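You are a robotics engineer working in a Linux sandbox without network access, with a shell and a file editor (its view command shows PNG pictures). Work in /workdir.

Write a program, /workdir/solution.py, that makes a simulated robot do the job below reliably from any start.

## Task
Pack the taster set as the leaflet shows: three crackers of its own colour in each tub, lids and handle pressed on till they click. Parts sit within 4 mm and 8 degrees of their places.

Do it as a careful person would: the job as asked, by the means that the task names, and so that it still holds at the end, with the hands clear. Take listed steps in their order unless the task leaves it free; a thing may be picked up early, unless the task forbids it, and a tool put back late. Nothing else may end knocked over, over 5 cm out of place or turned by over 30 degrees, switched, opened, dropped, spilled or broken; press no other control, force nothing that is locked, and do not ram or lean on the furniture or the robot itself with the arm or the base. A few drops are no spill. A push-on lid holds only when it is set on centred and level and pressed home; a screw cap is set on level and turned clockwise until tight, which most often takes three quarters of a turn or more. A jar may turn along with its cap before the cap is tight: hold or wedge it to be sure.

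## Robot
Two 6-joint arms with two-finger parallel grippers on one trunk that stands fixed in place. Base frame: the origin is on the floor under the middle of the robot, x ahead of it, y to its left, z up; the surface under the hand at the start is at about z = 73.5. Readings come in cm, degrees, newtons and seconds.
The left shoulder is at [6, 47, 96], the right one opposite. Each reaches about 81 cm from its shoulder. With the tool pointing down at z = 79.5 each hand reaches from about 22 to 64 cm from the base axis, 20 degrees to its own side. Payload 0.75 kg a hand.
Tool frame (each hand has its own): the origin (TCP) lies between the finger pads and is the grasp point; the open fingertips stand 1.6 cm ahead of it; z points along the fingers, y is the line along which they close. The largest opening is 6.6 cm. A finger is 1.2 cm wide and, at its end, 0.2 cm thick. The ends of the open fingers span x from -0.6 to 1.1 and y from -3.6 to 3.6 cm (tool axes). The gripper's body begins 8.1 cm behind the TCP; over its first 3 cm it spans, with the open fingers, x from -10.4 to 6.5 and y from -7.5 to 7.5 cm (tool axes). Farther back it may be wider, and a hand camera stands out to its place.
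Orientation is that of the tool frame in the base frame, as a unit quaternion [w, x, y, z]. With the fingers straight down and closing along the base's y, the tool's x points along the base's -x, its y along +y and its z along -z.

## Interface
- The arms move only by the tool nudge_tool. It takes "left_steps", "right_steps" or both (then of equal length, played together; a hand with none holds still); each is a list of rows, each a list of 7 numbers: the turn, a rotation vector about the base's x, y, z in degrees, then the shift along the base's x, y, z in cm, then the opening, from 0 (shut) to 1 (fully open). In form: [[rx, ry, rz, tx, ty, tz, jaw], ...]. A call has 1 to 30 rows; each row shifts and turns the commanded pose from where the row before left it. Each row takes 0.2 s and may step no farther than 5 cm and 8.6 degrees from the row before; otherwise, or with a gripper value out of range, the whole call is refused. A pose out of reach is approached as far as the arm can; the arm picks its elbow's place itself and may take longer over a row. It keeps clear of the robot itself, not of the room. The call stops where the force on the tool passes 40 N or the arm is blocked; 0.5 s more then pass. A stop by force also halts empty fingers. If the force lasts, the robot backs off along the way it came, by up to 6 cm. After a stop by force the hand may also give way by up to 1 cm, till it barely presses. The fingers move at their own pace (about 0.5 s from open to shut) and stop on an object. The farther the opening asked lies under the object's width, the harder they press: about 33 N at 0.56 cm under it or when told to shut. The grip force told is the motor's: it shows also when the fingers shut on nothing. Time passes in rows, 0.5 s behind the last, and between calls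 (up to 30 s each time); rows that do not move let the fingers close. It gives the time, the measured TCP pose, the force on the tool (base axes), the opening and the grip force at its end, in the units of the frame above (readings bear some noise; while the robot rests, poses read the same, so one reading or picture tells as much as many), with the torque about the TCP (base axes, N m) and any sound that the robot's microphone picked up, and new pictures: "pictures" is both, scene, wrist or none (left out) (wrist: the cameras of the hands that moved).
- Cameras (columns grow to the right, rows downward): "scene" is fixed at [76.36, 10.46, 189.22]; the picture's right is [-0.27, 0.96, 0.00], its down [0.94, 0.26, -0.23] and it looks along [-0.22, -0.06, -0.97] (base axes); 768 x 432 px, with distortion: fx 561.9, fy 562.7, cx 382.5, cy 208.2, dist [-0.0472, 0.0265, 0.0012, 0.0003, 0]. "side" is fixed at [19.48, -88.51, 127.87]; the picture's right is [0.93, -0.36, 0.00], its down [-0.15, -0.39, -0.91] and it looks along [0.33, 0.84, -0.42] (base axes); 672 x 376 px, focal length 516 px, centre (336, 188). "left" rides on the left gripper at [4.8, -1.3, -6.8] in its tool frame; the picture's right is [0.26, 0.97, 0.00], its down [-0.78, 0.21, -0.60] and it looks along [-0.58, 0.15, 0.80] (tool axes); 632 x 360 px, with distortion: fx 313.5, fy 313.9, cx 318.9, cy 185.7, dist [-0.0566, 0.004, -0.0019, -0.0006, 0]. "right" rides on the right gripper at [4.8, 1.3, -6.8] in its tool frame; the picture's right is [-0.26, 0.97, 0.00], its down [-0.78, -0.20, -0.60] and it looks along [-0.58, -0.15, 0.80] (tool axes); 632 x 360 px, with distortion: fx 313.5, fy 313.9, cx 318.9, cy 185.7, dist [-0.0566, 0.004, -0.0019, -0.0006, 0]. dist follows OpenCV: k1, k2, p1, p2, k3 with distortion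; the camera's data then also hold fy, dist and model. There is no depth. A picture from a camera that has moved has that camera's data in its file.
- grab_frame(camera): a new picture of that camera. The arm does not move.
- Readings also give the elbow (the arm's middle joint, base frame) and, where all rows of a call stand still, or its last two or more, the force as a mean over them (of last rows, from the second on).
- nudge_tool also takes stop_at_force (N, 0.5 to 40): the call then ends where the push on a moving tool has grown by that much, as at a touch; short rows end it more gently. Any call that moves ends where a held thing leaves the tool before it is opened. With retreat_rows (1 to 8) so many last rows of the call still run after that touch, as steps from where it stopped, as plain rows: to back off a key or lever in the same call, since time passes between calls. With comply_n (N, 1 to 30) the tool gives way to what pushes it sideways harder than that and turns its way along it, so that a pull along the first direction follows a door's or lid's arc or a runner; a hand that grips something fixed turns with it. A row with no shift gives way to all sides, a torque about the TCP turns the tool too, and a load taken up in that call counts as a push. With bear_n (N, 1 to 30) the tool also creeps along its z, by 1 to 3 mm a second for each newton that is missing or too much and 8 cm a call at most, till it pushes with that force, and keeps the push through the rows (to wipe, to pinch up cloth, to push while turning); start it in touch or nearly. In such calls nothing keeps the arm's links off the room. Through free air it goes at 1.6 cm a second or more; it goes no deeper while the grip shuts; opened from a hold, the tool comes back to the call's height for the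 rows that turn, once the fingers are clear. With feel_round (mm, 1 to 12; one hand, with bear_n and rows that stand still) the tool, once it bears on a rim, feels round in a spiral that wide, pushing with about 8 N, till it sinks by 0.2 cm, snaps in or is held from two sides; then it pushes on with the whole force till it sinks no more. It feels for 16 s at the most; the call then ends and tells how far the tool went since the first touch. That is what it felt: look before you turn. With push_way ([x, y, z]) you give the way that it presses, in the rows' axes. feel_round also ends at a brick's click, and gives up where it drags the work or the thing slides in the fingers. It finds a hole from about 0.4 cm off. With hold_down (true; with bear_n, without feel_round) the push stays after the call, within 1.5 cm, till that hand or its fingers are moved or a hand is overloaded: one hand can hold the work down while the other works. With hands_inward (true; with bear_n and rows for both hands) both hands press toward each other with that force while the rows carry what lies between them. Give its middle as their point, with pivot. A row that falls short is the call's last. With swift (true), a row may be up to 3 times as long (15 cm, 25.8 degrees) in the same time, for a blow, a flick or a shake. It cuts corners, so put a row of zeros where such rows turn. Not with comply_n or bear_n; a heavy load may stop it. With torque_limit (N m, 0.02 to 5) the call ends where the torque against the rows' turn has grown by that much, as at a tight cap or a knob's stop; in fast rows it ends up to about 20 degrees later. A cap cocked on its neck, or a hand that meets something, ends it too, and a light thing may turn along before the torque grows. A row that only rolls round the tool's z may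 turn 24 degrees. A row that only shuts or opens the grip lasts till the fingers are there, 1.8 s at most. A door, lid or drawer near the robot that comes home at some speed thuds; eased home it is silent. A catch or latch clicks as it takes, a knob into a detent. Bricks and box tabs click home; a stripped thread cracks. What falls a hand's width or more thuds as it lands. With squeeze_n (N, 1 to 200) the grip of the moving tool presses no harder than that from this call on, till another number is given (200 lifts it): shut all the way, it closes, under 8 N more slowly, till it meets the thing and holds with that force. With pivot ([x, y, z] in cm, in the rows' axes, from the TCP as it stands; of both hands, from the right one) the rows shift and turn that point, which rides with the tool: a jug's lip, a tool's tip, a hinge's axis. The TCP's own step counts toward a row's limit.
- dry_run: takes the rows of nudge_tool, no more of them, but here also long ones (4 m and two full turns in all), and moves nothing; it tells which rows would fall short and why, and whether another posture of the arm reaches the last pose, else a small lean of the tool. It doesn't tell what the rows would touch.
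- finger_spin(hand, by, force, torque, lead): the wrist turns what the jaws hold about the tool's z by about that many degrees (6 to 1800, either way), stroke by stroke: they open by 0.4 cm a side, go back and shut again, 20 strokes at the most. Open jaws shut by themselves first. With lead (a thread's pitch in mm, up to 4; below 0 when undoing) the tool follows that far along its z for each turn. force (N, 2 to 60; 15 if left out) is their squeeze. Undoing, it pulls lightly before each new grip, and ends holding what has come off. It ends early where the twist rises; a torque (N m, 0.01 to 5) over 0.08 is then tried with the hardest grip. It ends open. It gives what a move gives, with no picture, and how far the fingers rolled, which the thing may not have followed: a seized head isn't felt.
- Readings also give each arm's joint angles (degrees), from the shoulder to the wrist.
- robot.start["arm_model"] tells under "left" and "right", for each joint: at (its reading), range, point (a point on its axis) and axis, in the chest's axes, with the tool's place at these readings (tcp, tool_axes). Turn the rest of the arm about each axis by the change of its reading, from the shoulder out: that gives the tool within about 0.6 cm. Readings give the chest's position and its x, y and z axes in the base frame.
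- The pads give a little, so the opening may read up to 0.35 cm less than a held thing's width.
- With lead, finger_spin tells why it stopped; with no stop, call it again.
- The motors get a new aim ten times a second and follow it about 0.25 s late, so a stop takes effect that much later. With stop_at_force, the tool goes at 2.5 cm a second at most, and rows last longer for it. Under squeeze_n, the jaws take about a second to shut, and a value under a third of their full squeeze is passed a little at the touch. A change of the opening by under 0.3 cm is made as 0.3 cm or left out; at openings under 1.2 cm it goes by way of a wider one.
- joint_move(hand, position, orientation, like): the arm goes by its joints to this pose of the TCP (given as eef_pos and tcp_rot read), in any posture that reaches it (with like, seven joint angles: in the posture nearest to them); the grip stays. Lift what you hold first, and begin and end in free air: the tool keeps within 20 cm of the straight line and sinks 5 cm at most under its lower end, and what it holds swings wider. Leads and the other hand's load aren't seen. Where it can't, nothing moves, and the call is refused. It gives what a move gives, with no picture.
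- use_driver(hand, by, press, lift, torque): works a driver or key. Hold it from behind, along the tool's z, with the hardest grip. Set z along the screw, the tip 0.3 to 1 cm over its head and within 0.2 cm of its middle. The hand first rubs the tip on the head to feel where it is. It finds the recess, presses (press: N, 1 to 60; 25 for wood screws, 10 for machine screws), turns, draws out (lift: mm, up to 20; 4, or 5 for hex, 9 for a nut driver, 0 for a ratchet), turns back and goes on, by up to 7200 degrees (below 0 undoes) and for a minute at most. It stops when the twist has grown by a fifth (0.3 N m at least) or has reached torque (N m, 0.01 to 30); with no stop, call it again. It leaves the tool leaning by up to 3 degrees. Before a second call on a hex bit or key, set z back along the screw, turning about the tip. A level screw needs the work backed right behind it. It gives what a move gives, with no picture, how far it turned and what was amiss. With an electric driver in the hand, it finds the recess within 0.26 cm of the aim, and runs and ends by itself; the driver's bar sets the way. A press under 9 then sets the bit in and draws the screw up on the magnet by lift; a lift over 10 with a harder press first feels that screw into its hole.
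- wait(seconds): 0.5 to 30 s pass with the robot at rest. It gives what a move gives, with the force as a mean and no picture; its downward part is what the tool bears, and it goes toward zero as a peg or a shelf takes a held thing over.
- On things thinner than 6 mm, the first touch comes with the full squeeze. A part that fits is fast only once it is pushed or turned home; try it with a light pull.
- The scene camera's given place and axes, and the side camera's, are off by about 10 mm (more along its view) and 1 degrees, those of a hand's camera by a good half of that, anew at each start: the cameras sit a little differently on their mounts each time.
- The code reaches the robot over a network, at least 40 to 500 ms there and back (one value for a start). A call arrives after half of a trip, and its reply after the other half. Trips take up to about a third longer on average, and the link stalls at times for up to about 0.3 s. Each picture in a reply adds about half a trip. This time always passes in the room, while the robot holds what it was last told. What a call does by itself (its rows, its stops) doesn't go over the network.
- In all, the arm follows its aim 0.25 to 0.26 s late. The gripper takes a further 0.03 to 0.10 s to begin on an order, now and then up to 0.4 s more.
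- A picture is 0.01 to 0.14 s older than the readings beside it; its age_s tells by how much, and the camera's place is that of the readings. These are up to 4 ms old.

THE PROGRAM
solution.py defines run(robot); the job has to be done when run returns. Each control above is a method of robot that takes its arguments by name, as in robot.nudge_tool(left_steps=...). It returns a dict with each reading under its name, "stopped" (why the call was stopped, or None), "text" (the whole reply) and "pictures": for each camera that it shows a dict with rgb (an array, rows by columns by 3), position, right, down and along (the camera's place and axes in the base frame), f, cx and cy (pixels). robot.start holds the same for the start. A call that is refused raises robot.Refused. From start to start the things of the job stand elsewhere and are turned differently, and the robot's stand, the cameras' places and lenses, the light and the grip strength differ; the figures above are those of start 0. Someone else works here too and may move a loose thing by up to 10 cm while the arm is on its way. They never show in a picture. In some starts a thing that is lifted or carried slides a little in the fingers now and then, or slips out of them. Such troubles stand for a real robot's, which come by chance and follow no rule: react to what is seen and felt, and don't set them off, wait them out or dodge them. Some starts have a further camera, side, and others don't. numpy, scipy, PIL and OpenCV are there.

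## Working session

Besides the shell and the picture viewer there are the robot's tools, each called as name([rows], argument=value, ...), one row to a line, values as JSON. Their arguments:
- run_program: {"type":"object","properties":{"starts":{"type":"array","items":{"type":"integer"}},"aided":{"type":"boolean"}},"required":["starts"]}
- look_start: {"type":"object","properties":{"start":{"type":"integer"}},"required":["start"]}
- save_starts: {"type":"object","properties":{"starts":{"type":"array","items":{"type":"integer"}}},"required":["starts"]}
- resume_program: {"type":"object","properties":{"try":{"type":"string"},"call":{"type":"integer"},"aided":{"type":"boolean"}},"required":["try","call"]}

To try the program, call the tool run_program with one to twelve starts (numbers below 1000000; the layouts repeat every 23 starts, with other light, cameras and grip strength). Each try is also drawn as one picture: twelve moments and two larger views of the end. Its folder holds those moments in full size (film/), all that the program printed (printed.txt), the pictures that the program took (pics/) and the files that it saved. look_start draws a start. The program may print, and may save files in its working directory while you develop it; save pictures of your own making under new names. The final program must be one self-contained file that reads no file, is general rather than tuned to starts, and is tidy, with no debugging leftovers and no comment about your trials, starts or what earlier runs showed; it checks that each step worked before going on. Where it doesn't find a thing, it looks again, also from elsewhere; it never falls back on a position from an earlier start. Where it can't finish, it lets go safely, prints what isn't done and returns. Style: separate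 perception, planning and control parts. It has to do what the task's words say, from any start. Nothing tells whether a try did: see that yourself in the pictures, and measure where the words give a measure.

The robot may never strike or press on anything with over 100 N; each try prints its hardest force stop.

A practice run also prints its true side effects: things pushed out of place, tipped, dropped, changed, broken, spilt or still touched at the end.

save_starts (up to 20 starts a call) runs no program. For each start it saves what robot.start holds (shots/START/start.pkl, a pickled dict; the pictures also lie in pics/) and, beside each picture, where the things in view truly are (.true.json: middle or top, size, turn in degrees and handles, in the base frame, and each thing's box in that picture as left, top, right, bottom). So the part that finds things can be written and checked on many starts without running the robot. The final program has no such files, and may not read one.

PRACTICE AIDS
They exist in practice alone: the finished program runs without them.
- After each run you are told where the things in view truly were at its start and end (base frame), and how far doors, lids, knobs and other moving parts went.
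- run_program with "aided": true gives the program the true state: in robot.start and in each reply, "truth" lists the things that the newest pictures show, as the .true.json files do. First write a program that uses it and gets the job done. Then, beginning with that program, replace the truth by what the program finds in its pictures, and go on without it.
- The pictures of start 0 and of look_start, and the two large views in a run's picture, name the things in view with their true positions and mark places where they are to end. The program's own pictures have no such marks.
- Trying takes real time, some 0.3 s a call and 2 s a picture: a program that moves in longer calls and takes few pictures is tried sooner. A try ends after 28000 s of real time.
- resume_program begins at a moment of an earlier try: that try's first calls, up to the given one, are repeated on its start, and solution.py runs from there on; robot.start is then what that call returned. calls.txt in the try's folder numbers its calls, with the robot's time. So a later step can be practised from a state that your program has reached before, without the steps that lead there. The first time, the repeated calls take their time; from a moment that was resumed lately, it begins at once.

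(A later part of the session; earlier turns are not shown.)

```bash
cd /workdir && cat src/40_control.py; cat dev/x15_body.py; cat dev/mk.py; cat dev/nv.py dev/rp.py dev/y4.py dev/lg.py
```

```text
# ======================================================================================
# Control: moving a hand, gripping and pressing
# ======================================================================================

class Trouble(Exception):
    """A step of the job could not be done."""


def need(value, complaint):
    """The value, unless it is None or False."""
    if value is None or value is False or value is np.False_:
        raise Trouble(complaint)
    return value


class Link:
    """The robot, its newest readings and the number of clicks that it has heard."""

    def __init__(self, robot):
        self.robot, self.reply, self.clicks = robot, robot.start, 0

    def call(self, control, **arguments):
        try:
            self.reply = getattr(self.robot, control)(**arguments)
        except self.robot.Refused as refusal:
            raise Trouble(str(refusal)) from None
        self.clicks += str(self.reply.get("heard")).count("snap")

    def overhead_view(self):
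        picture = self.robot.grab_frame(camera="scene")["pictures"]["scene"]
        view = View(picture, told_camera(picture))
        view.hide_robot(5)
        return view


class Hand:
    """One arm.  Poses given to it and read from it are true poses, not the robot's readings.

    `load` is the thing that it holds and `held` that thing's pose in the tool's frame; `gripped` is
    that pose as it was when the fingers shut.
    """

    def __init__(self, link, side):
        self.link, self.side, self.model = link, side, ArmModel(side)
        self.aim = self.command = self.reading
        self.ways = np.zeros(6)
        self.trim = np.zeros(6)
        self.jaw = 1.0
        self.load = self.held = self.gripped = self.width = None
        self.parked = False

    @property
    def reading(self):
        return forward(self.side, read_joints(self.link.reply, self.side))

    @property
    def pose(self):
        return self.model.true_pose(read_joints(self.link.reply, self.side))

    @property
    def opening(self):
        return self.link.reply[self.side + "_gripper_width"]

    @property
    def push(self):
        return np.linalg.norm(self.link.reply[self.side + "_force"])

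    def _aim_for(self, tool):
        return nudged(forward(self.side, self.model.readings_for(tool)), self.trim)

    def _rows_to(self, aim):
        """Rows that make the readings go to a pose close by."""
        q = joints_for(self.side, aim)
        self.ways = np.clip(self.ways + wrap(q - joints_for(self.side, self.aim)) / (0.3 * DEG), -1, 1)
        self.aim, rows = aim, []
        for command in strides(self.command, command_for(self.side, q, self.ways), 4.9, 8.4 * DEG):
            step, self.command = difference(command, self.command), command
            rows.append([*(step[3:] / DEG), *step[:3], self.jaw])
        return rows

    def _send(self, aims, speed=4.0, still=0, **options):
        """Plays straight legs through poses of the readings, at `speed` cm a row at most.

        A stretched arm goes slowly, because its joints' friction then reads as a large force.
        """
        rows = []
        for aim in aims:
            stretched = max(wrist_reach(self.side, end) for end in (self.aim, aim)) > 57.5
            for stride in strides(self.aim, aim, min(speed, 1.1) if stretched else speed, 7.8 * DEG):
                rows += self._rows_to(stride)
        rows += [[0.0] * 6 + [self.jaw]] * still
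        self.parked = False
        while rows:
            batch, rows = rows[:30], rows[30:]
            self.link.call("nudge_tool", **{self.side + "_steps": batch}, **({} if rows else options))
            self._check()

    def _check(self):
        """Raises if the last call was cut short or the load is gone."""
        stop = self.link.reply["stopped"] or ""
        if "out of reach" in self.link.reply["text"]:
            stop = stop or f"a pose is out of the {self.side} hand's reach"
        if stop:
            self.aim = self.command = self.reading
        if self.load is not None and ("left the tool" in stop or self.opening < self.width / 2):
            stop, self.load = f"the {self.load} has slipped out of the fingers", None
        if stop:
            raise Trouble(stop.split(";")[0])

    def jump(self, tool):
        """Goes to a pose in free air by the joints, which also makes the commanded pose known."""
        self.trim = np.zeros(6)
        aim = self._aim_for(tool)
        x, y, z, w = Rotation.from_matrix(aim[:3, :3]).as_quat()
        self.link.call("joint_move", hand=self.side, position=list(aim[:3, 3]), orientation=[w, x, y, z])
        self.aim = self.command = aim
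        self.parked = np.allclose(tool, rest_pose(self.side))

    def move(self, *tools, **options):
        self._send([self._aim_for(tool) for tool in tools], **options)

    def travel(self, tools, **options):
        """Follows a route; what was learnt of the friction at its start fades on the way."""
        aims = []
        for tool in tools:
            aims.append(self._aim_for(tool))
            self.trim = 0.7 * self.trim
        self._send(aims, speed=4.5 if self.load is None else 3.5, **options)

    def shift(self, step, **options):
        self._send([shifted(self.aim, step)], **options)

    def rise_to(self, z):
        """Goes straight up to a height, if it is below it, and makes sure that it has."""
        for _ in range(4):
            if self.pose[2, 3] > z - 0.7:
                return
            self.shift(UP * (z - self.pose[2, 3]), speed=1)
        raise Trouble(f"the {self.side} hand does not rise")

    def relax(self):
        """Stays where it is, without pushing or pulling."""
        self.aim, self.ways = self.reading, np.zeros(6)
        self._send([self.aim], still=1)

    def look(self, tools=()):
        """Follows a route, if any, and takes a picture with this hand's camera."""
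        self.travel(tools, still=1, pictures="wrist")
        return WristView(self.link.reply, self.model)

    def arrive(self, tool, tolerance, points=((0, 0, 0),)):
        """Comes down onto a pose, again and again, till the `points` of the tool are within tolerance.

        The joints' friction leaves the hand off its command, but by much the same each time it
        arrives the same way, so each miss is taken off the next command.  What is left is scatter.
        """
        wanted = apply(tool, points)
        for count in range(8):
            self.move(*run_in(self.side, tool))
            misses, twist = apply(self.pose, points) - wanted, difference(self.pose, tool)[3:]
            worst = max(np.linalg.norm(misses[:, :2], axis=1).max(), 0.4 * np.abs(misses[:, 2]).max(),
                        tolerance * np.linalg.norm(twist) / (1.2 * DEG))
            if worst < tolerance + 0.035 * max(count - 1, 0):
                return
            if len(wanted) == 1 and np.linalg.norm(twist) < 0.7 * DEG:
                twist = np.zeros(3)
            gain = 1.0 if count == 0 or worst > 0.4 else 0.55
            self.trim = self.trim - gain * np.r_[misses.mean(0) - np.cross(twist, wanted.mean(0) - tool[:3, 3]), twist]
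        raise Trouble(f"the {self.side} hand does not get to its place")

    def lower(self, tool):
        """Goes on straight down, from an arrival, to a pose."""
        self.move(tool, speed=0.8)
        short = self.pose[2, 3] - tool[2, 3]
        if 0.12 < short < 0.7:
            self.shift(-short * UP)

    def press(self, tool, point, forces):
        """Pushes a point of the tool straight down on its place at a pose, harder and harder, till it clicks.

        The soft joints turn the command's depth into force; they also yield sideways, which is
        allowed for.  It ends early if the point sinks past its place.  The push is taken off at the end.
        """
        clicks, place = self.link.clicks, apply(tool, point)
        for force in forces:
            self._send([nudged(self._aim_for(tool), -give(self.side, tool, place, force * UP))], speed=0.4)
            above = apply(self.pose, point)[2] - place[2]
            if self.link.clicks > clicks or self.push > 37 or above < -0.5:
                break
        self.relax()
        return above

    def set_jaws(self, opening):
        self.jaw = float(np.clip(opening / FULL_OPENING, 0, 1))
        self._send([], still=1)

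    def take(self, thing, grip):
        """Shuts the fingers on a thing, which they centre, and checks its width."""
        self.jaw = 0.0
        self._send([], still=1, squeeze_n=grip.squeeze)
        self._send([], still=2)
        if not grip.widths[0] < self.opening < grip.widths[1]:
            self.set_jaws(grip.opening)
            raise Trouble(f"the fingers do not close well on the {thing}")
        self.load, self.held, self.width = thing, inverse(self.pose) @ thing.frame, self.opening
        if grip is GRIPS[thing.kind]:
            self.held[1, 3] -= apply(self.held, UP * grip.height)[1]
        self.gripped = self.held

    def let_go(self, opening):
        self.load = self.held = None
        self.set_jaws(opening)

def _wrap(owner,name,after=None,before=None):
    f=owner[name] if isinstance(owner,dict) else owner.__dict__[name]; static=isinstance(f,staticmethod); f=f.__func__ if static else f
    def g(*a,**k):
        s=before(*a,**k) if before else None
        r=f(*a,**k)
        if after: after(r,s,*a,**k)
        return r
    if isinstance(owner,dict): owner[name]=g
    else: setattr(owner,name,staticmethod(g) if static else g)
G_=globals(); FITS=[]
def _fit(r,s,views,guess,outline,spread,*a):
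    FITS.append(r); del FITS[:-3]
_wrap(G_,'fit_edges',_fit)
def fs(): return '(%d %.2f)'%(FITS[-1].agreeing,FITS[-1].share) if FITS else ''
def _plan(r,s,*a,**k):
    if r: print('  plan',r.side,'cost %.1f lean %.0f az %.0f>%.0f'%(r.cost,azimuth_and_lean(r.grasp)[1]/DEG,*[wrap(azimuth_and_lean(T)[0]-bearing(r.side,T[:3,3]))/DEG for T in(r.grasp,r.release)]))
for n in('plan_transfer','plan_carrier','plan_handover'): _wrap(G_,n,_plan)
def _stock(r,s,b,views,known):
    note('stock',ids=[v.id for v in views]); T=[t for n,k,rep in LOG.log[-40:] for t in rep.get('truth') or []]; o=[]
    for p in b.parts:
        if p.packed: continue
        ts=[t for t in T if t['name']==tname(p)]
        o.append('%s %s'%(p,None if p.frame is None else (p.frame[:2,3].round(1).tolist(),round(float(min([np.linalg.norm(p.frame[:2,3]-t['centre'][:2]) for t in ts] or [-1])),1))))
    print('stock','; '.join(o),'stand',None if b.stand.frame is None else (b.stand.frame[:2,3],round(heading(b.stand.frame)/DEG)))
_wrap(Bench,'take_stock',_stock)
def _again(r,s,b,view,p):
    note('again',id=view.id,part=(p.kind,p.colour),last=p.frame,found=r); print('  find',p,None if r is None else r[:3,3]-p.frame[:3,3],fs(),terr(p,r))
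_wrap(Bench,'find_again',_again)
def _held(r,s,views,p,tool,held):
    view=views[0]
    if r is not None and p.kind!='cracker': p.fit(views,tool@r,np.r_[[.1]*3,[.5*DEG]*3])
    if p.kind=='handle': note('handle',ids=[v.id for v in views],last=tool@held,found=None if r is None else tool@r)
    else: note('held',id=view.id,part=(p.kind,p.colour),last=held,found=r)
    print('  held',None if r is None else dd(r,held),fs(),terr(p,tool@(held if r is None else r)))
    if r is not None and (np.linalg.norm(dd(r,held)[:3])>.7 or np.linalg.norm(dd(r,held)[3:])>5): print('!! SLID',p,dd(r,held))
def _ontub(r,s,view,p,tub):
    note('seated',id=view.id,part=(p.kind,p.colour),last=tub@LID_ON_TUB,found=r); print('  on tub',p,None if r is None else dd(r,tub@LID_ON_TUB),fs(),terr(p,r))
_wrap(G_,'locate_on_tub',_ontub)
_wrap(G_,'locate_held',_held)
def _seated(r,s,view,p,socket):
    note('seated',id=view.id,part=(p.kind,p.colour),last=socket,found=r); print('  seated',p,dd(FITS[-1].frame,socket),r is not None,fs(),terr(p,FITS[-1].frame))
_wrap(G_,'locate_seated',_seated)
def _car(r,s,view,guess,filled):
    note('carrier',id=view.id,last=guess,filled=filled,found=r and r.frame); print('  carrier',r and dd(r.frame,guess),fs(),terr(Part('carrier','pink'),r.frame if r else guess))
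_wrap(G_,'locate_carrier',_car)
def _hd(r,s,views,guess,sunk):
    note('handle',ids=[v.id for v in views],last=guess,found=r); print('  handle',r is not None,None if r is None else dd(r,guess),fs())
_wrap(G_,'locate_standing_handle',_hd)
def _cal(r,s,j,side,w): h=j.hands[side]; print('calibrated',h.side,h.model.offsets/DEG,h.model.flex/DEG,'res',np.linalg.norm(j.calibration.solve(),axis=1).round(1))
_wrap(Worker,'calibrate',_cal)
def _arr(r,s,h,tool,tol,points=((0,0,0),),**k):
    note('arrive',n=len(LOG.log)-s,tol=tol)
    if len(LOG.log)-s>4: print('  arrive',len(LOG.log)-s,(apply(h.pose,points)-apply(tool,points)).ravel(),dd(h.pose,tool)[3:])
_wrap(Hand,'arrive',_arr,lambda *a,**k:len(LOG.log))
def _low(r,s,h,tool): h._low=dd(h.pose,tool)
_wrap(Hand,'lower',_low)
_wrap(Hand,'take',lambda r,s,h,t,g:print('  grip',h.width,LOG.log[-1][2][h.side+'_grasp_force'],'at',getattr(h,'_low',None)))
_press=Hand.press
def press(h,tool,point,forces):
    n=len(LOG.log)
    try: r=_press(h,tool,point,forces)
    finally:
        for _,k,rep in LOG.log[n:]: print('     press',apply(h.model.true_pose(read_joints(rep,h.side)),point)-apply(tool,point),rep[h.side+'_force'],rep.get('heard') or '')
    return r
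Hand.press=press
def _go(h,o):
    h._off=None if h.load is None else (h.pose@h.held)[:3,3]
    if h.load is not None: print('  let go',h.load,h._off,'F',LOG.log[-1][2][h.side+'_force'],'w',h.opening)
_wrap(Hand,'let_go',None,_go)
def _call(r,s,l,c,**k):
    if l.reply['stopped'] or (l.reply.get('heard') or 'snap')!='snap': print('!!',l.reply['stopped'],l.reply.get('heard'))
    for t in l.reply.get('truth') or []:
        if 'cracker' in t['name']: continue
        old=SEEN.get(t['name']); SEEN[t['name']]=t
        if old and abs(t['foot_top_z'][0]-TABLE)<.2 and abs(old['foot_top_z'][0]-TABLE)<.2 and np.hypot(*np.subtract(t['centre'],old['centre'])[:2])>.45: print('!! MOVED',t['name'],old['centre'],old['yaw'],t['centre'],t['yaw'],t['tilt'])
SEEN={}
_wrap(Link,'call',_call)
def inside(b):
    c=LOG.truth.get('pink tub carrier')
    if not c: return
    C=inverse(tframe(c))
    if abs(wrap(heading(tframe(c))-heading(b.carrier.frame)))>2: C=pose(axes=about_z(np.pi))@C
    print('  IN',[(t['name'].split()[0][0]+t['name'].split()[-1][:2],(p-[SOCKET_X.get(t['name'].split()[0],0),0,0]).round(1).tolist(),t['tilt']) for t in LOG.newest for p in [apply(C,t['centre'])] if abs(p[0])<12 and abs(p[1])<4 and t['name']!='pink tub carrier' and (t['name'].split()[0]==getattr(b,'_c',None) or not hasattr(b,'_c'))])
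def run(robot):
    job=resumed(); going=True
    if job is None:
        job=Packer(robot); going=attempt("Getting ready",job.get_ready,ATTEMPTS)
    job.link.reply=robot.start if _FROM else job.link.reply
    while going and (p:=next_part(job.bench)) is not None:
        checkpoint(job,str(p)); going=job.step(p); job.bench._c=p.colour; inside(job.bench)
    job.finish()
def _fallen(r,s,views,guesses,tw):
    t=[t for t in LOG.newest if 'handle' in t['name'] and 'pink' in t['name']]
    note('fallen',ids=[v.id for v in views],guesses=guesses,found=r,twist=tw)
    print('  fallen',None if r is None else (apply(r,UP*5.97),round(heading(r)/DEG),round(tilt(r)/DEG),round(np.arcsin(r[2,0])/DEG),dd(r,guesses[0])),' '.join('(%d %.2f)'%(f.agreeing,f.share) for f in FITS[-len(guesses):]),[(t['centre'],t['yaw'],t['tilt']) for t in t])
_wrap(G_,'locate_fallen_handle',_fallen)
for n in('plan_raising','plan_relaying'): _wrap(G_,n,lambda r,s,b,n=n:(print('  '+n,r is not None),_plan(r,s)))

DROPS=[]; BUSY=[]
_wrap(Worker,'stand_on_table',lambda *a:BUSY.clear(),lambda *a:BUSY.append(1))
_run0=run
def run(robot):
    g=np.random.default_rng(int(abs(sum(robot.start['left_eef_pos']))*1000))
    DROPS.extend(PLAN_ or [('leg',round(g.uniform(0,.5),2)),[('leg',round(g.uniform(.4,1),2)),('bar',round(g.uniform(0,1),2)),('bar',1)][g.integers(3)]])
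    _run0(robot)
_travel=Hand.travel
def _drop(h):
    print('DROP',DROPS.pop(0),(h.pose@h.held)[:3,3]); h.load.failures=-1
    h.link.call('nudge_tool',**{h.side+'_steps':[[0]*6+[1]]*6}); h.load=None; h.jaw=1; h.aim=h.command=h.reading
    raise Trouble('injected drop')
def travel(h,tools,**k):
    if DROPS and not BUSY and h.load is not None and h.load.kind=='handle' and len(tools)>2:
        leg=abs(inverse(h.held)[0,3])>BOSS_X/2; kind,share=DROPS[0]
        if kind==('leg' if leg else 'bar'):
            n=int(round(share*len(tools)))
            if n: _travel(h,tools[:n])
            _drop(h)
    return _travel(h,tools,**k)
Hand.travel=travel
"""mk.py EXPERIMENT|job [RUN[_START] CALL]"""
import sys,glob,pickle,py_compile
a=sys.argv[1:]; parts=sorted(glob.glob('/workdir/src/*.py'))
s=''.join(open(f).read() for f in parts)
if a[0]!='final':
    s+=open('/workdir/dev/xbase.py').read()+open(f'/workdir/dev/{a[0]}.py').read()
    st,fr='',0
    if len(a)>1:
        r=a[1].split('_'); d=sorted(glob.glob('/workdir/runs/%03d_start%s'%(int(r[0]),r[1] if len(r)>1 else '*')))[0]; fr=int(a[2])
        N=pickle.load(open(d+'/notes.pkl','rb'))[0]; c={i:k['data'] for i,t,k in N if t=='checkpoint'}
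        if fr not in c: sys.exit(f'checkpoints: {list(c)}')
        st=c[fr]
    s+=f'\n_STATE={st!r}\n_FROM={fr}\n'+open('/workdir/dev/harness.py').read()
open('/workdir/solution.py','w').write(s); py_compile.compile('/workdir/solution.py',doraise=True)
"""views of a run with the calibration that they had"""
from pf import *
class Run:
    def __init__(s,run):
        run=str(run); s.name=run; s.L=load(*run.split('_')); s.N=pickle.load(open(rundir(*run.split('_'))+'/notes.pkl','rb'))[0]
        s.cal={k['id']:k for i,t,k in s.N if t=='view'}
    def notes(s,tag): return [k for i,t,k in s.N if t==tag]
    def view(s,id):
        if isinstance(id,int): id=[k for k in s.cal if k[0]==id][0]
        k=s.cal[id]; m=ArmModel(id[1]); m.offsets,m.flex,m.mount=k['offsets'],k['flex'],k['mount']; return WristView(s.L[id[0]][2],m)
    def truth(s,id): return s.L[id[0]][2].get('truth') or []
def tframe(t): return standing(*t['centre'][:2],t['yaw']*DEG,t['foot_top_z'][0])
def tname(kind,c): return {'tub':c+' taster tub','lid':c+' taster lid','cracker':c+' wheel cracker','carrier':'pink tub carrier','handle':'pink carrier handle'}[kind]
def draw(v,items,S=1.5):
    im=np.clip(v.rgb[...,::-1],0,255).astype(np.uint8).copy(); im[v.hidden>0]=(im[v.hidden>0]*.6+[60,0,0]).astype(np.uint8); im=cv2.resize(im,None,fx=S,fy=S,interpolation=cv2.INTER_CUBIC)
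    for F,outline in items:
        for e in outline(apply(inverse(F),v.eye)):
            if len(e.points):
                for p in v.project(apply(F,e.points)):
                    if abs(p).max()<3000: cv2.circle(im,tuple(np.round(((p+.5)*S-.5)*4).astype(int)),5,(255,255,0),-1,cv2.LINE_AA,2)
    return im
def item_view(o):
    k=o['cal']; m=ArmModel(o['side']); m.offsets,m.flex,m.mount=k['offsets'],k['flex'],k['mount']
    r=dict(o['reply']); r['pictures']={c:Pic(p) for c,p in r['pictures'].items()}; return WristView(r,m)
"""rp.py RUN[_START] [FROM]: replays the current code on a run's logged replies"""
import sys,subprocess,os; sys.path.insert(0,'/workdir/dev')
from lg import *
class End(BaseException): pass
class Fake:
    class Refused(Exception): pass
    def __init__(s,L,i): s.L=L; s.i=i; s.start=s.conv(L[i][2])
    def conv(s,r):
        r=dict(r); r['pictures']={c:dict(p,rgb=p['rgb']) for c,p in r.get('pictures',{}).items()}; return r
    def __getattr__(s,name):
        def f(**k):
            s.i+=1
            if s.i>=len(s.L): raise End('log ended')
            n,kk,r=s.L[s.i]
            if n!=name or set(k)!=set(kk): raise End(f'diverged at {s.i}: {name} {list(k)} vs {n} {list(kk)}')
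            if 'refused' in r: raise s.Refused(r['refused'])
            return s.conv(r)
        return f
def build(run,fr=0,x='job'):
    s=''.join(open(f).read() for f in sorted(glob.glob('/workdir/src/*.py')))+open('/workdir/dev/xbase.py').read()+open(f'/workdir/dev/{x}.py').read()
    st=''
    if fr:
        N=pickle.load(open(rundir(*run.split('_'))+'/notes.pkl','rb'))[0]; c={i:k['data'] for i,t,k in N if t=='checkpoint'}
        fr=max(i for i in c if i<=fr); st=c[fr]
    s+=f'\n_STATE={st!r}\n_FROM={fr}\n'+open('/workdir/dev/harness.py').read()
    open('/tmp/replay_src.py','w').write(s); g={'__name__':'sol'}; exec(compile(s,'/tmp/replay_src.py','exec'),g); return g,fr
def replay(g,run,fr):
    L=load(*run.split('_')); g['LOG']=g['_Log'](Fake(L,fr))
    try: g['_run'](g['LOG'])
    except End as e: print(e)
if __name__=='__main__':
    g,fr=build(sys.argv[1],int(sys.argv[2]) if len(sys.argv)>2 else 0); replay(g,sys.argv[1],fr)
from nv import *
import time,rp
g,fr=rp.build('46_814191',400); g['LOG']=g['_Log'](rp.Fake(load(46,814191),fr)); job=g['resumed'](); b=job.bench; print(fr,b.handle.frame[:3,3],b.stand.frame[:3,3],b.carrier.frame[:3,3])
G2=g
for y in (-34,-26,-18,-10,-2,6,14):
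  for x in (37,42,47):
    row=[]
    for yaw in range(0,360,30):
        b.handle.frame=standing(x,y,yaw*DEG)@ON_ITS_SIDE
        p=g['plan_raising'](b); row.append('   -  ' if p is None else '%s%5.1f'%(p.side[0],p.cost))
    print(x,y,' '.join(row))
import pickle,glob,cv2,numpy as np,sys
sys.path.insert(0,'/workdir/dev')
from mont import mont
np.set_printoptions(precision=2,suppress=True,linewidth=220)
def rundir(n,s=None): return sorted(glob.glob('/workdir/runs/%03d_start%s'%(int(n),'*' if s is None else s)))[0]
class Pic(dict):
    def __getitem__(s,k):
        v=dict.__getitem__(s,k)
        return cv2.imdecode(v,1) if k=='rgb' and v.ndim<3 else v
def load(n,s=None):
    L=pickle.load(open(rundir(n,s)+'/log.pkl','rb'))
    for t,k,r in L:
        if 'pictures' in r: r['pictures']={c:Pic(p) for c,p in r['pictures'].items()}
    return L
def lib():
    g={}
    for f in sorted(glob.glob('/workdir/src/*.py')): exec(compile(open(f).read(),f,'exec'),g)
    return g
if __name__=='__main__':
    L=load(*sys.argv[1].split('_')); out,cols,scale=sys.argv[2],int(sys.argv[3]),float(sys.argv[4]); ims=[];lab=[]
    for a in sys.argv[5:]:
        r=a.split(':')[0].split('-')
        for i in range(int(r[0]),min(int(r[-1])+1,len(L))):
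          for c,p in L[i][2].get('pictures',{}).items():
            if ':' in a and a.split(':')[1]!=c: continue
            ims.append(p['rgb'][...,::-1].copy()); lab.append(f'{i} {c}')
    mont(ims,cols,out,scale,lab); print(lab)
```

```bash
cd /workdir && cat src/20_perception.py | sed -n 1,470p
```

```text
# ======================================================================================
# Perception: pictures, edge fits, calibration and finding the parts
# ======================================================================================

# Each colour's range of hues in degrees, and the saturation that it has at the least.
PAINTS = {"green": (85, 155, 0.36), "orange": (13, 31, 0.52), "red": (-9, 12, 0.36), "pink": (-50, -10, 0.28),
          "wood": (22, 44, 0.36), "table": (65, 200, 0.05)}
TABLE_RGB = np.float32([0.85, 1.0, 0.88])
TINTS = {"green": (-0.75, 0.45, -0.5), "orange": (0.75, -0.05, -0.7), "red": (0.8, -0.5, -0.3),
         "pink": (0.65, -0.75, 0.1), "dark": (-0.58, -0.58, -0.58), "clear": (0.55, 0.3, 0.75),
         "green band": (-0.77, 0.1, -0.63), "orange band": (0.2, -0.4, -0.89), "red band": (0.25, -0.77, -0.58)}


def sample(image, pixels):
    """Bilinear samples of an image at an array of (column, row) pairs."""
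    pixels = np.asarray(pixels, np.float32)
    grid = pixels.reshape(-1, pixels.shape[-2], 2)
    out = cv2.remap(image, grid[..., 0], grid[..., 1], cv2.INTER_LINEAR, borderMode=cv2.BORDER_REPLICATE)
    return out.reshape(pixels.shape[:-1] + image.shape[2:])


def balanced(rgb):
    """A picture without its camera's colour cast, going by the pale green of the table."""
    spots = cv2.blur(rgb, (5, 5))[::3, ::3].reshape(-1, 3)
    greenness = 2 * spots[:, 1] / (spots[:, 0] + spots[:, 2] + 1)
    table = spots[(greenness > 1.09) & (greenness < 1.25) & (spots[:, 1] > 70)]
    return rgb * TABLE_RGB / np.median(table / table[:, 1:2], 0) if len(table) > 0.02 * len(spots) else rgb


def told_camera(picture):
    """The camera's pose as the robot tells it."""
    u, _, vt = np.linalg.svd(np.array([picture["right"], picture["down"], picture["along"]], float).T)
    return pose(picture["position"], u @ vt)


class View:
    """A picture with its lens, the camera's pose and a map of what the robot itself hides."""

    def __init__(self, picture, frame):
        self.rgb = balanced(np.asarray(picture["rgb"], np.float32))
        self.height, self.width = self.rgb.shape[:2]
        self.focal = np.array([picture["f"], picture.get("fy", picture["f"])])
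        self.centre = np.array([picture["cx"], picture["cy"]])
        self.lens = np.array(picture.get("dist", np.zeros(5)), float)
        self.frame = frame
        self.hue, self.saturation, self.value = cv2.split(
            cv2.cvtColor(cv2.GaussianBlur(self.rgb, (0, 0), 0.8) / 255, cv2.COLOR_RGB2HSV))
        self.hue[self.hue > 240] -= 360
        self.hidden = np.zeros(self.value.shape, np.uint8)
        self.silhouettes = {}

    @property
    def eye(self):
        return self.frame[:3, 3]

    def pixels(self, local):
        """Where points given in the camera's own axes show in the picture."""
        depth = np.maximum(local[..., 2], 1e-2)
        x, y = local[..., 0] / depth, local[..., 1] / depth
        k1, k2, p1, p2, k3 = self.lens
        r2 = np.minimum(x * x + y * y, 3.0)
        gain = 1 + r2 * (k1 + r2 * (k2 + r2 * k3))
        return np.stack([x * gain + 2 * p1 * x * y + p2 * (r2 + 2 * x * x),
                         y * gain + p1 * (r2 + 2 * y * y) + 2 * p2 * x * y], -1) * self.focal + self.centre

    def project(self, points):
        return self.pixels((np.asarray(points) - self.eye) @ self.frame[:3, :3])

    def within(self, pixels, margin=0):
        return np.all((pixels > margin) & (pixels < [self.width - 1 - margin, self.height - 1 - margin]), -1)

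    def clear(self, pixels):
        return self.within(pixels) & (sample(self.hidden, pixels) == 0)

    def purity(self, colour):
        """The saturation where the picture has a colour, and zero elsewhere."""
        low, high, _ = PAINTS[colour]
        return self.saturation * ((self.hue > low) & (self.hue < high) & (self.value > 0.1))

    def coloured(self, colour):
        return (self.purity(colour) > PAINTS[colour][2]).astype(np.float32)

    def silhouette(self, colour, faint, full):
        """A picture that is flat in a colour's tint where this one has that colour, and black elsewhere."""
        if (colour, faint, full) not in self.silhouettes:
            solid = cv2.morphologyEx(self.purity(colour), cv2.MORPH_CLOSE, np.ones((5, 5), np.uint8))
            solid = np.clip((solid - faint) / (full - faint), 0, 1)
            self.silhouettes[colour, faint, full] = 70 * solid[..., None] * np.float32(TINTS[colour])
        return self.silhouettes[colour, faint, full]

    def share(self, colour, points, fewest=1):
        """How many of those of some points that are open to view show a colour, from 0 to 1."""
        pixels = self.project(points)
        pixels = pixels[self.clear(pixels)]
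        return sample(self.coloured(colour), pixels).mean() if len(pixels) >= fewest else 0.0

    def hide_robot(self, breadth):
        """Marks black patches at least `breadth` pixels across as hidden."""
        black = ((self.value < 0.27) & (self.saturation * self.value < 0.06)).astype(np.uint8)
        self.hidden |= cv2.morphologyEx(black, cv2.MORPH_OPEN, np.ones((breadth, breadth), np.uint8))

    def hide(self, points):
        """Marks what lies behind a solid with these corners as hidden."""
        hull = cv2.convexHull(np.round(self.project(points)).astype(np.int32))
        cv2.fillConvexPoly(self.hidden, hull, 1)


class WristView(View):
    """A hand camera's picture; its pose follows the arm's calibration."""

    def __init__(self, reply, model):
        super().__init__(reply["pictures"][model.side], None)
        self.model = model
        self.q = read_joints(reply, model.side)
        self.opening = reply[model.side + "_gripper_width"]
        self.refresh()
        for side in (-1, 1):
            tip = np.array([TIP_FRONT, self.opening / 2, TIP_Z])
            outer, back = tip + [0, TIP_THICKNESS, 0], tip + [TIP_BACK - TIP_FRONT, 0, 0]
            corners = np.array([outer + 6 * OUTER_EDGE, outer + 3 * OUTER_EDGE, outer, tip, back,
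                                back + 3 * INNER_EDGE, back + 6.5 * INNER_EDGE]) * [1, side, 1]
            outline = self.project(apply(self.tool, corners))
            below = [[outline[-1, 0], 2000], [outline[0, 0] + side * 600, 2000], outline[0] + [side * 600, 0]]
            cv2.fillPoly(self.hidden, [np.round(np.vstack([outline, below])).astype(np.int32)], 1)
        self.hidden = cv2.dilate(self.hidden, np.ones((5, 5), np.uint8))

    def refresh(self):
        self.tool = self.model.true_pose(self.q)
        self.frame = self.tool @ self.model.mount


# ---- Fitting a part's edges to pictures ----

class Edges:
    """Points along edges of a part, in its own frame.

    `tint` is the way the colour changes on crossing the edge toward `inside`; without it any
    change counts.  With `width` the points lie on a line of that width and tint instead.  With
    `vivid` the part is told from what is behind it by its colour alone, however it is shaded:
    the two numbers are the saturations that count as none and as all of that colour.  A `faint`
    edge is not missed where it does not show.
    """

    def __init__(self, points, tangents, keep=slice(None), tint=None, inside=(0, 0, 0), width=0.0, vivid=None,
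                 faint=False):
        self.points, self.tangents = points[keep], tangents[keep]
        self.inside = np.broadcast_to(np.asarray(inside, float), points.shape)[keep]
        self.tint, self.width, self.vivid, self.faint = tint, width, vivid, faint


def circle(radius, z, count, x=0.0):
    angle = (np.arange(count) + 0.5) * 2 * np.pi / count
    out = np.c_[np.cos(angle), np.sin(angle), np.zeros(count)]
    return radius * out + [x, 0, z], np.cross(UP, out)


def disc(radius, z):
    return np.vstack([circle(radius * share / 3, z, 16)[0] for share in (1, 2, 3)])


def segment(start, end, count):
    start, end = np.asarray(start, float), np.asarray(end, float)
    return start + np.outer((np.arange(count) + 0.5) / count, end - start), np.tile(unit(end - start), (count, 1))


def joined(pieces):
    return tuple(np.vstack(part) for part in zip(*pieces))


def faces_eye(points, tangents, eye):
    """Whether the upright wall under a counter-clockwise edge is turned toward the eye."""
    return np.sum((eye - points) * np.cross(tangents, UP), 1) > 0


def behind_wall(points, eye, x, inner, outer, low, high):
    """Whether an upright tube at (x, 0) lies between each point and the eye."""
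    rays = eye - points
    along = (np.linspace(low, high, 12) - points[:, 2:]) / rays[:, 2:]
    radius = np.hypot(points[:, :1] + along * rays[:, :1] - x, points[:, 1:2] + along * rays[:, 1:2])
    ahead = along > 1e-3
    return (np.where(ahead, radius, np.inf).min(1) < outer) & (np.where(ahead, radius, -np.inf).max(1) > inner)


def find_edges(view, frame, edges, reach):
    """Looks across each edge point, `reach` pixels either way.

    Returns the points that were found, their pixels, the normals there and their weights, and the
    number of points that were open to view.
    """
    nothing = np.zeros((0, 3)), np.zeros((0, 2)), np.zeros((0, 2)), np.zeros(0), 0
    if not len(edges.points):
        return nothing
    world = apply(frame, edges.points)
    pixels = view.project(world)
    tangent = unit(view.project(apply(frame, edges.points + 0.01 * edges.tangents)) - pixels)
    normal = tangent[:, ::-1] * [-1, 1]
    inward = view.project(apply(frame, edges.points + 0.02 * (edges.inside - edges.points))) - pixels
    normal *= np.where(np.sum(normal * inward, 1) < 0, -1, 1)[:, None]
    ends = pixels[:, None] + np.linspace(-1, 1, 5)[:, None] * normal[:, None] * min(reach, 6)
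    seen = view.clear(ends).all(1)
    if not seen.any():
        return nothing
    points, pixels, tangent, normal = edges.points[seen], pixels[seen], tangent[seen], normal[seen]

    flank = 3
    if edges.width:
        flank += int(round(edges.width * view.focal[0] / np.linalg.norm(world.mean(0) - view.eye))) + 1
    offsets = np.arange(-2 * reach - flank, 2 * reach + flank + 1) / 2
    line = pixels[:, None] + offsets[:, None] * normal[:, None]
    image = view.rgb if edges.vivid is None else view.silhouette(edges.tint, *edges.vivid)
    profile = sum(sample(image, line + along * tangent[:, None]) for along in (-1, 0, 1)) / 3

    def at(shift):
        return profile[:, flank + shift:len(offsets) - flank + shift]

    if edges.width:
        middle = (at(-1) + at(0) + at(1)) / 3
        sides = np.stack([middle - at(-flank), middle - at(flank)]) @ TINTS[edges.tint]
        strength = 2 * sides.mean(0) + 2 * sides.min(0)
    else:
        change = at(2) + at(1) - at(-1) - at(-2)
        strength = np.linalg.norm(change, axis=-1) if edges.tint is None else change @ TINTS[edges.tint]
    offsets = offsets[flank:-flank]
    peak = (strength[:, 1:-1] >= strength[:, :-2]) & (strength[:, 1:-1] >= strength[:, 2:])
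    best = np.argmax(peak * strength[:, 1:-1] * np.exp(-0.4 * (offsets[1:-1] / reach) ** 2), 1)
    rows = np.arange(len(points))
    before, top, after = (strength[rows, best + k] for k in range(3))
    offset = offsets[best + 1] + 0.25 * np.clip((before - after) / np.minimum(before - 2 * top + after, -1e-6), -1, 1)
    found = peak[rows, best] & (top > 12)
    return (points[found], (pixels + offset[:, None] * normal)[found], normal[found],
            np.clip(top[found] / 50, 0, 1), found.sum() if edges.faint else len(points))


class Fit:
    """A fitted pose, what the edges alone tell of it, and how many edge points agree with it."""

    def __init__(self, frame, information, agreeing, open_to_view):
        self.frame, self.information, self.agreeing = frame, information, agreeing
        self.share = agreeing / max(open_to_view, 1)
        self.merit = agreeing * self.share

    def good(self, points, share):
        return self.agreeing >= points and self.share >= share


def best_fit(expected, others):
    """The expected fit, unless another one is clearly better."""
    other = max(others, key=lambda fit: fit.merit)
    return other if other.merit > 1.3 * expected.merit else expected


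FREE = np.r_[[3.0] * 3, [0.2] * 3]
UPRIGHT = np.array([3.0, 3.0, 0.2, 1e-5, 1e-5, 0.2])


def fit_edges(views, guess, outline, spread, reaches=(8, 5, 3, 2)):
    """Moves a part from `guess` till its edges match the views.

    `outline(eye)` lists the edges seen from a point of the part's frame; `spread` says how far
    the guess may be off in each of the six ways.
    """
    frame, prior = guess, np.diag(1 / np.square(spread))
    for reach in reaches:
        marks = [(view, *find_edges(view, frame, edges, reach))
                 for view in views for edges in outline(apply(inverse(frame), view.eye))]
        open_to_view = sum(mark[-1] for mark in marks)
        marks = [mark for mark in marks if len(mark[1])]
        if not marks:
            return Fit(frame, np.zeros((6, 6)), 0, open_to_view)
        weight = np.concatenate([mark[4] for mark in marks])

        def misses(candidate):
            return np.concatenate([np.sum((view.project(apply(candidate, points)) - pixels) * normals, 1)
                                   for view, points, pixels, normals, _, _ in marks])

        miss = misses(frame)
        slope = np.stack([(misses(nudged(frame, step)) - miss) / 1e-4 for step in np.eye(6) * 1e-4], 1)
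        off, step = difference(frame, guess), np.zeros(6)
        for scale in np.geomspace(reach, max(reach / 5, 0.5), 8):
            robust = weight / (1 + ((miss + slope @ step) / scale) ** 2)
            information = (slope.T * robust) @ slope / max(reach / 2, 1.0) ** 2
            pull = (slope.T * robust) @ miss / max(reach / 2, 1.0) ** 2
            step = -np.linalg.solve(information + prior, pull + prior @ off)
        frame = nudged(frame, step)
    return Fit(frame, information, int(np.sum(np.abs(misses(frame)) < 0.6 * reaches[-1])), open_to_view)


def finger_edges(opening):
    pieces = []
    for side in (-1, 1):
        flip = np.array([1, side, 1])
        front = np.array([TIP_FRONT, opening / 2 + 0.015, TIP_Z])
        back, outer = front + [TIP_BACK - TIP_FRONT, 0, 0], front + [0, TIP_THICKNESS, 0]
        lines = ((outer + 0.15 * OUTER_EDGE, outer + 4 * OUTER_EDGE, 30),
                 (0.85 * front + 0.15 * back, 0.15 * front + 0.85 * back, 10),
                 (back + 0.15 * INNER_EDGE, back + 5 * INNER_EDGE, 30))
        pieces.append(Edges(*joined(segment(a * flip, b * flip, n) for a, b, n in lines), tint="dark",
                            inside=(0, side * (opening / 2 + 0.5), -0.5)))
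    return pieces


def carrier_edges(eye, filled=()):
    """The carrier's edges in sight of the eye, with tubs standing in the `filled` sockets."""
    length, width, top = PLATE
    corners = [(-length, -width), (length, -width), (length, width), (-length, width)]
    pieces = []
    for k in range(4):
        points, tangents = segment(corners[k] + (top,), corners[(k + 1) % 4] + (top,), (50, 16)[k % 2])
        patched = (k == 0) & (np.abs((points[:, 0] + 3.6) % 7.2 - 3.6) < 2.2) & (np.abs(points[:, 0]) < 10)
        keep = ~patched & ~faces_eye(points, tangents, eye)
        pieces.append((points[keep], tangents[keep]))
    rim = joined(pieces)
    pieces = []
    for colour, x in SOCKET_X.items():
        pieces += [circle(RING_OUTER, RING_TOP, 32, x), segment((x - 2, -3.18, top), (x + 2, -3.18, top), 10)]
        pieces += [segment((x + end, -3.2, top), (x + end, -4.1, top), 4) for end in (-2.01, 2.01)]
        if colour not in filled:
            pieces += [circle(RING_INNER, RING_TOP, 32, x), circle(DISC_RADIUS, top, 40, x)]
    for x in (-BOSS_X, BOSS_X):
        pieces += [circle(BOSS_OUTER, BOSS_TOP, 12, x), circle(BOSS_INNER, BOSS_TOP, 10, x)]

    def in_sight(points):
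        hidden = np.zeros(len(points), bool)
        for colour, x in SOCKET_X.items():
            hidden |= behind_wall(points, eye, x, RING_INNER - 0.1, RING_OUTER + 0.1, top, RING_TOP - 0.01)
            if colour in filled:
                hidden |= behind_wall(points, eye, x, 0, TUB_RADIUS + 0.2, RING_TOP, TUB_HEIGHT + 1.2)
        for x in (-BOSS_X, BOSS_X):
            hidden |= behind_wall(points, eye, x, 0, BOSS_OUTER + 0.1, top, BOSS_TOP - 0.01)
        return ~hidden

    details = joined(pieces)
    return [Edges(*rim, in_sight(rim[0]), "pink"), Edges(*details, in_sight(details[0]))]


def lid_edges(eye, colour, on_tub=False):
    """The lid's groove and its outline: of each of its two rims, the part that lies beyond the other.

    On a tub, the band that shows from under the lid is of one colour with it and adds to the outline.
    """
    (band_radius, low), (_, high) = np.array(TUB_BAND) - (0, LID_ON_TUB[2, 3])
    pieces = []
    for radius, z, way in ((LID_RADIUS - 0.035, LID_HEIGHT, 1), (LID_RADIUS, 0, -1)):
        points, tangents = circle(radius, z, 72)
        keep = faces_eye(points, tangents, eye) != (way * (eye[2] - z) > 0)
        if on_tub:
            keep &= ~behind_wall(2 * points - eye, eye, 0, 0, band_radius + 0.1, low, high)
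        pieces.append((points[keep], tangents[keep]))
    if on_tub:
        points, tangents = circle(band_radius, low, 60)
        keep = faces_eye(points, tangents, eye) & ~behind_wall(points, eye, 0, 0, LID_RADIUS + 0.05, 0, LID_HEIGHT)
        pieces.append((points[keep], tangents[keep]))
    groove = circle(LID_GROOVE, LID_HEIGHT, 48)
    return [Edges(*joined(pieces), tint=colour, inside=(0, 0, LID_HEIGHT / 2), vivid=(0.24, 0.46)),
            Edges(*groove, np.full(48, eye[2] > LID_HEIGHT), "dark", width=0.12, faint=True)]


def tub_edges(eye, colour):
    """The bright rim and both edges of the band, which also shows through the wall."""
    pieces = [Edges(*circle(*TUB_RIM, 72), tint="clear", width=0.12)]
    for (radius, z), way in zip(TUB_BAND, (1, -1)):
        points, tangents = circle(radius, z, 60)
        breadth = np.sum(unit(eye - points) * np.cross(tangents, UP), 1)
        pieces.append(Edges(points, tangents, np.abs(breadth) > 0.15, colour + " band", points + way * UP))
    return pieces


def cracker_edges(eye, colour):
    points = np.vstack([circle(radius, z, 48)[0] for radius, z in CRACKER_PROFILE])
    middle = UP * CRACKER_HEIGHT / 2
    ray = unit(middle - eye)
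    across = unit(np.cross(ray, [0.6, 0.8, 0]))
    outward = circle(1, 0, 40)[0][:, :2] @ [across, np.cross(ray, across)]
    flat = (points - eye) / ((points - eye) @ ray)[:, None]
    outline = points[np.argmax(flat @ outward.T, 0)]
    return [Edges(outline, np.cross(ray, outward), tint=colour, inside=middle, vivid=(0.3, 0.65))]


def handle_edges(eye, sunk=0.0):
    """The handle's outline, without the lowest `sunk` cm of its legs."""
    length, half_width, half_height = HANDLE_GRIP
    angle = (np.arange(8) + 0.5) * np.pi / 16
    x, z = BOSS_X - HANDLE_BEND, HANDLE_HEIGHT - HANDLE_BEND
    pieces = []
    for end in (-1, 1):
        pieces += [segment((end * BOSS_X, 0, sunk + 0.5), (end * BOSS_X, 0, z), 24),
                   segment((end * x, 0, HANDLE_HEIGHT), (end * (length + 0.5), 0, HANDLE_HEIGHT), 12),
                   (np.c_[end * (x + HANDLE_BEND * np.cos(angle)), 0 * angle, z + HANDLE_BEND * np.sin(angle)],
                    np.c_[-end * np.sin(angle), 0 * angle, np.cos(angle)])]
    middle, tangents = joined(pieces)
    across = unit(np.cross(tangents, eye - middle)) * HANDLE_RADIUS
    pieces = [Edges(middle + way * across, tangents, tint="pink", inside=middle) for way in (-1, 1)]
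    middle, tangents = segment((0.4 - length, 0, HANDLE_HEIGHT), (length - 0.4, 0, HANDLE_HEIGHT), 20)
    across = unit(np.cross(tangents, eye - middle))
    corner = np.sign(across) * [0, half_width - GRIP_CORNER, half_height - GRIP_CORNER] + GRIP_CORNER * across
    return pieces + [Edges(middle + way * corner, tangents, tint="pink", inside=middle) for way in (-1, 1)]


# ---- Calibration ----

def find_mount(reply, side):
    """The hand camera's pose in the tool's frame, from the outlines of the open fingers."""
    picture = reply["pictures"][side]
    told = inverse(forward(side, read_joints(reply, side))) @ told_camera(picture)
    view = View(picture, told)
    edges = finger_edges(reply[side + "_gripper_width"])
    dark = cv2.GaussianBlur((view.value < 0.28).astype(np.float32), (0, 0), 3)
    shifts = np.array(list(itertools.product(np.arange(-1.8, 1.81, 0.2), repeat=3)))
    score = 0
    for finger in edges:
        inward = unit(np.cross(finger.tangents, finger.points - view.eye)) * 0.15
        inward *= np.sign(np.sum(inward * (finger.inside - finger.points), 1))[:, None]
        for way in (1, -1):
            score = score + way * sample(dark, view.project(finger.points + way * inward + shifts[:, None])).sum(1)
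    view.frame = shifted(told, -shifts[np.argmax(score)])
    fit = fit_edges([view], np.eye(4), lambda eye: edges, np.r_[[0.6] * 3, [0.6 * DEG] * 3], (12, 8, 4, 2, 2))
    return inverse(fit.frame) @ view.frame if fit.good(70, 0.6) else None


class Calibration:
    """Learns the arms' joint offsets and flex from pictures of the carrier lying on the table."""

    OFFSET_SPREAD = np.array([1.0, 1.0, 1.0, 2.5, 2.5, 2.5]) * DEG
    FLEX_SPREAD = np.array([1e-3, 0.04, 0.08, 0.35, 0.3, 1e-3]) * DEG
    WOBBLE = np.r_[[0.03] * 3, [0.1 * DEG] * 3]

    def __init__(self, models):
        self.models = models
        self.places = []
        self.sightings = []

    @property
    def carrier(self):
        return standing(*self.places[-1])

    def add(self, view, fit):
        """Takes in a sighting.  One that is farther off than the arm can be wrong is of a new place."""
        doubt = 1.0 if sum(sighting[0] is view.model for sighting in self.sightings) > 2 else 3.5
        if (not self.places or gap(fit.frame, self.carrier) > 1.5 * doubt
                or abs(wrap(heading(fit.frame) - heading(self.carrier))) > 3.5 * DEG * doubt):
            self.places.append(np.r_[fit.frame[:2, 3], heading(fit.frame)])
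        covariance = np.linalg.inv(fit.information / 6 + np.diag(1 / FREE ** 2)) + np.diag(self.WOBBLE ** 2)
        self.sightings.append((view.model, view.q, inverse(view.frame) @ fit.frame, len(self.places) - 1,
                               np.linalg.cholesky(np.linalg.inv(covariance)).T))
        self.solve()

    def solve(self):
        models = list(self.models.values())

        def misses(x):
            for model, values in zip(models, x[:24].reshape(2, 12)):
                model.offsets = values[:6] * self.OFFSET_SPREAD
                model.flex = values[6:] * self.FLEX_SPREAD
            places = [standing(*place) for place in x[24:].reshape(-1, 3)]
            return np.concatenate([x[:24]] + [
                weights @ difference(model.true_pose(q) @ model.mount @ seen, places[place])
                for model, q, seen, place, weights in self.sightings])

        x = np.concatenate([np.r_[model.offsets / self.OFFSET_SPREAD, model.flex / self.FLEX_SPREAD]
                            for model in models] + self.places)
        for _ in range(2):
            miss = misses(x)
            slope = np.stack([(misses(x + step) - miss) / 1e-5 for step in np.eye(len(x)) * 1e-5], 1)
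            weight = np.ones(len(miss))
            for _ in range(8):
                step = -np.linalg.solve((slope.T * weight) @ slope + 1e-6 * np.eye(len(x)), (slope.T * weight) @ miss)
                weight[24:] = 1 / np.hypot(1, (miss + slope @ step)[24:] / 2)
            x = x + step
```

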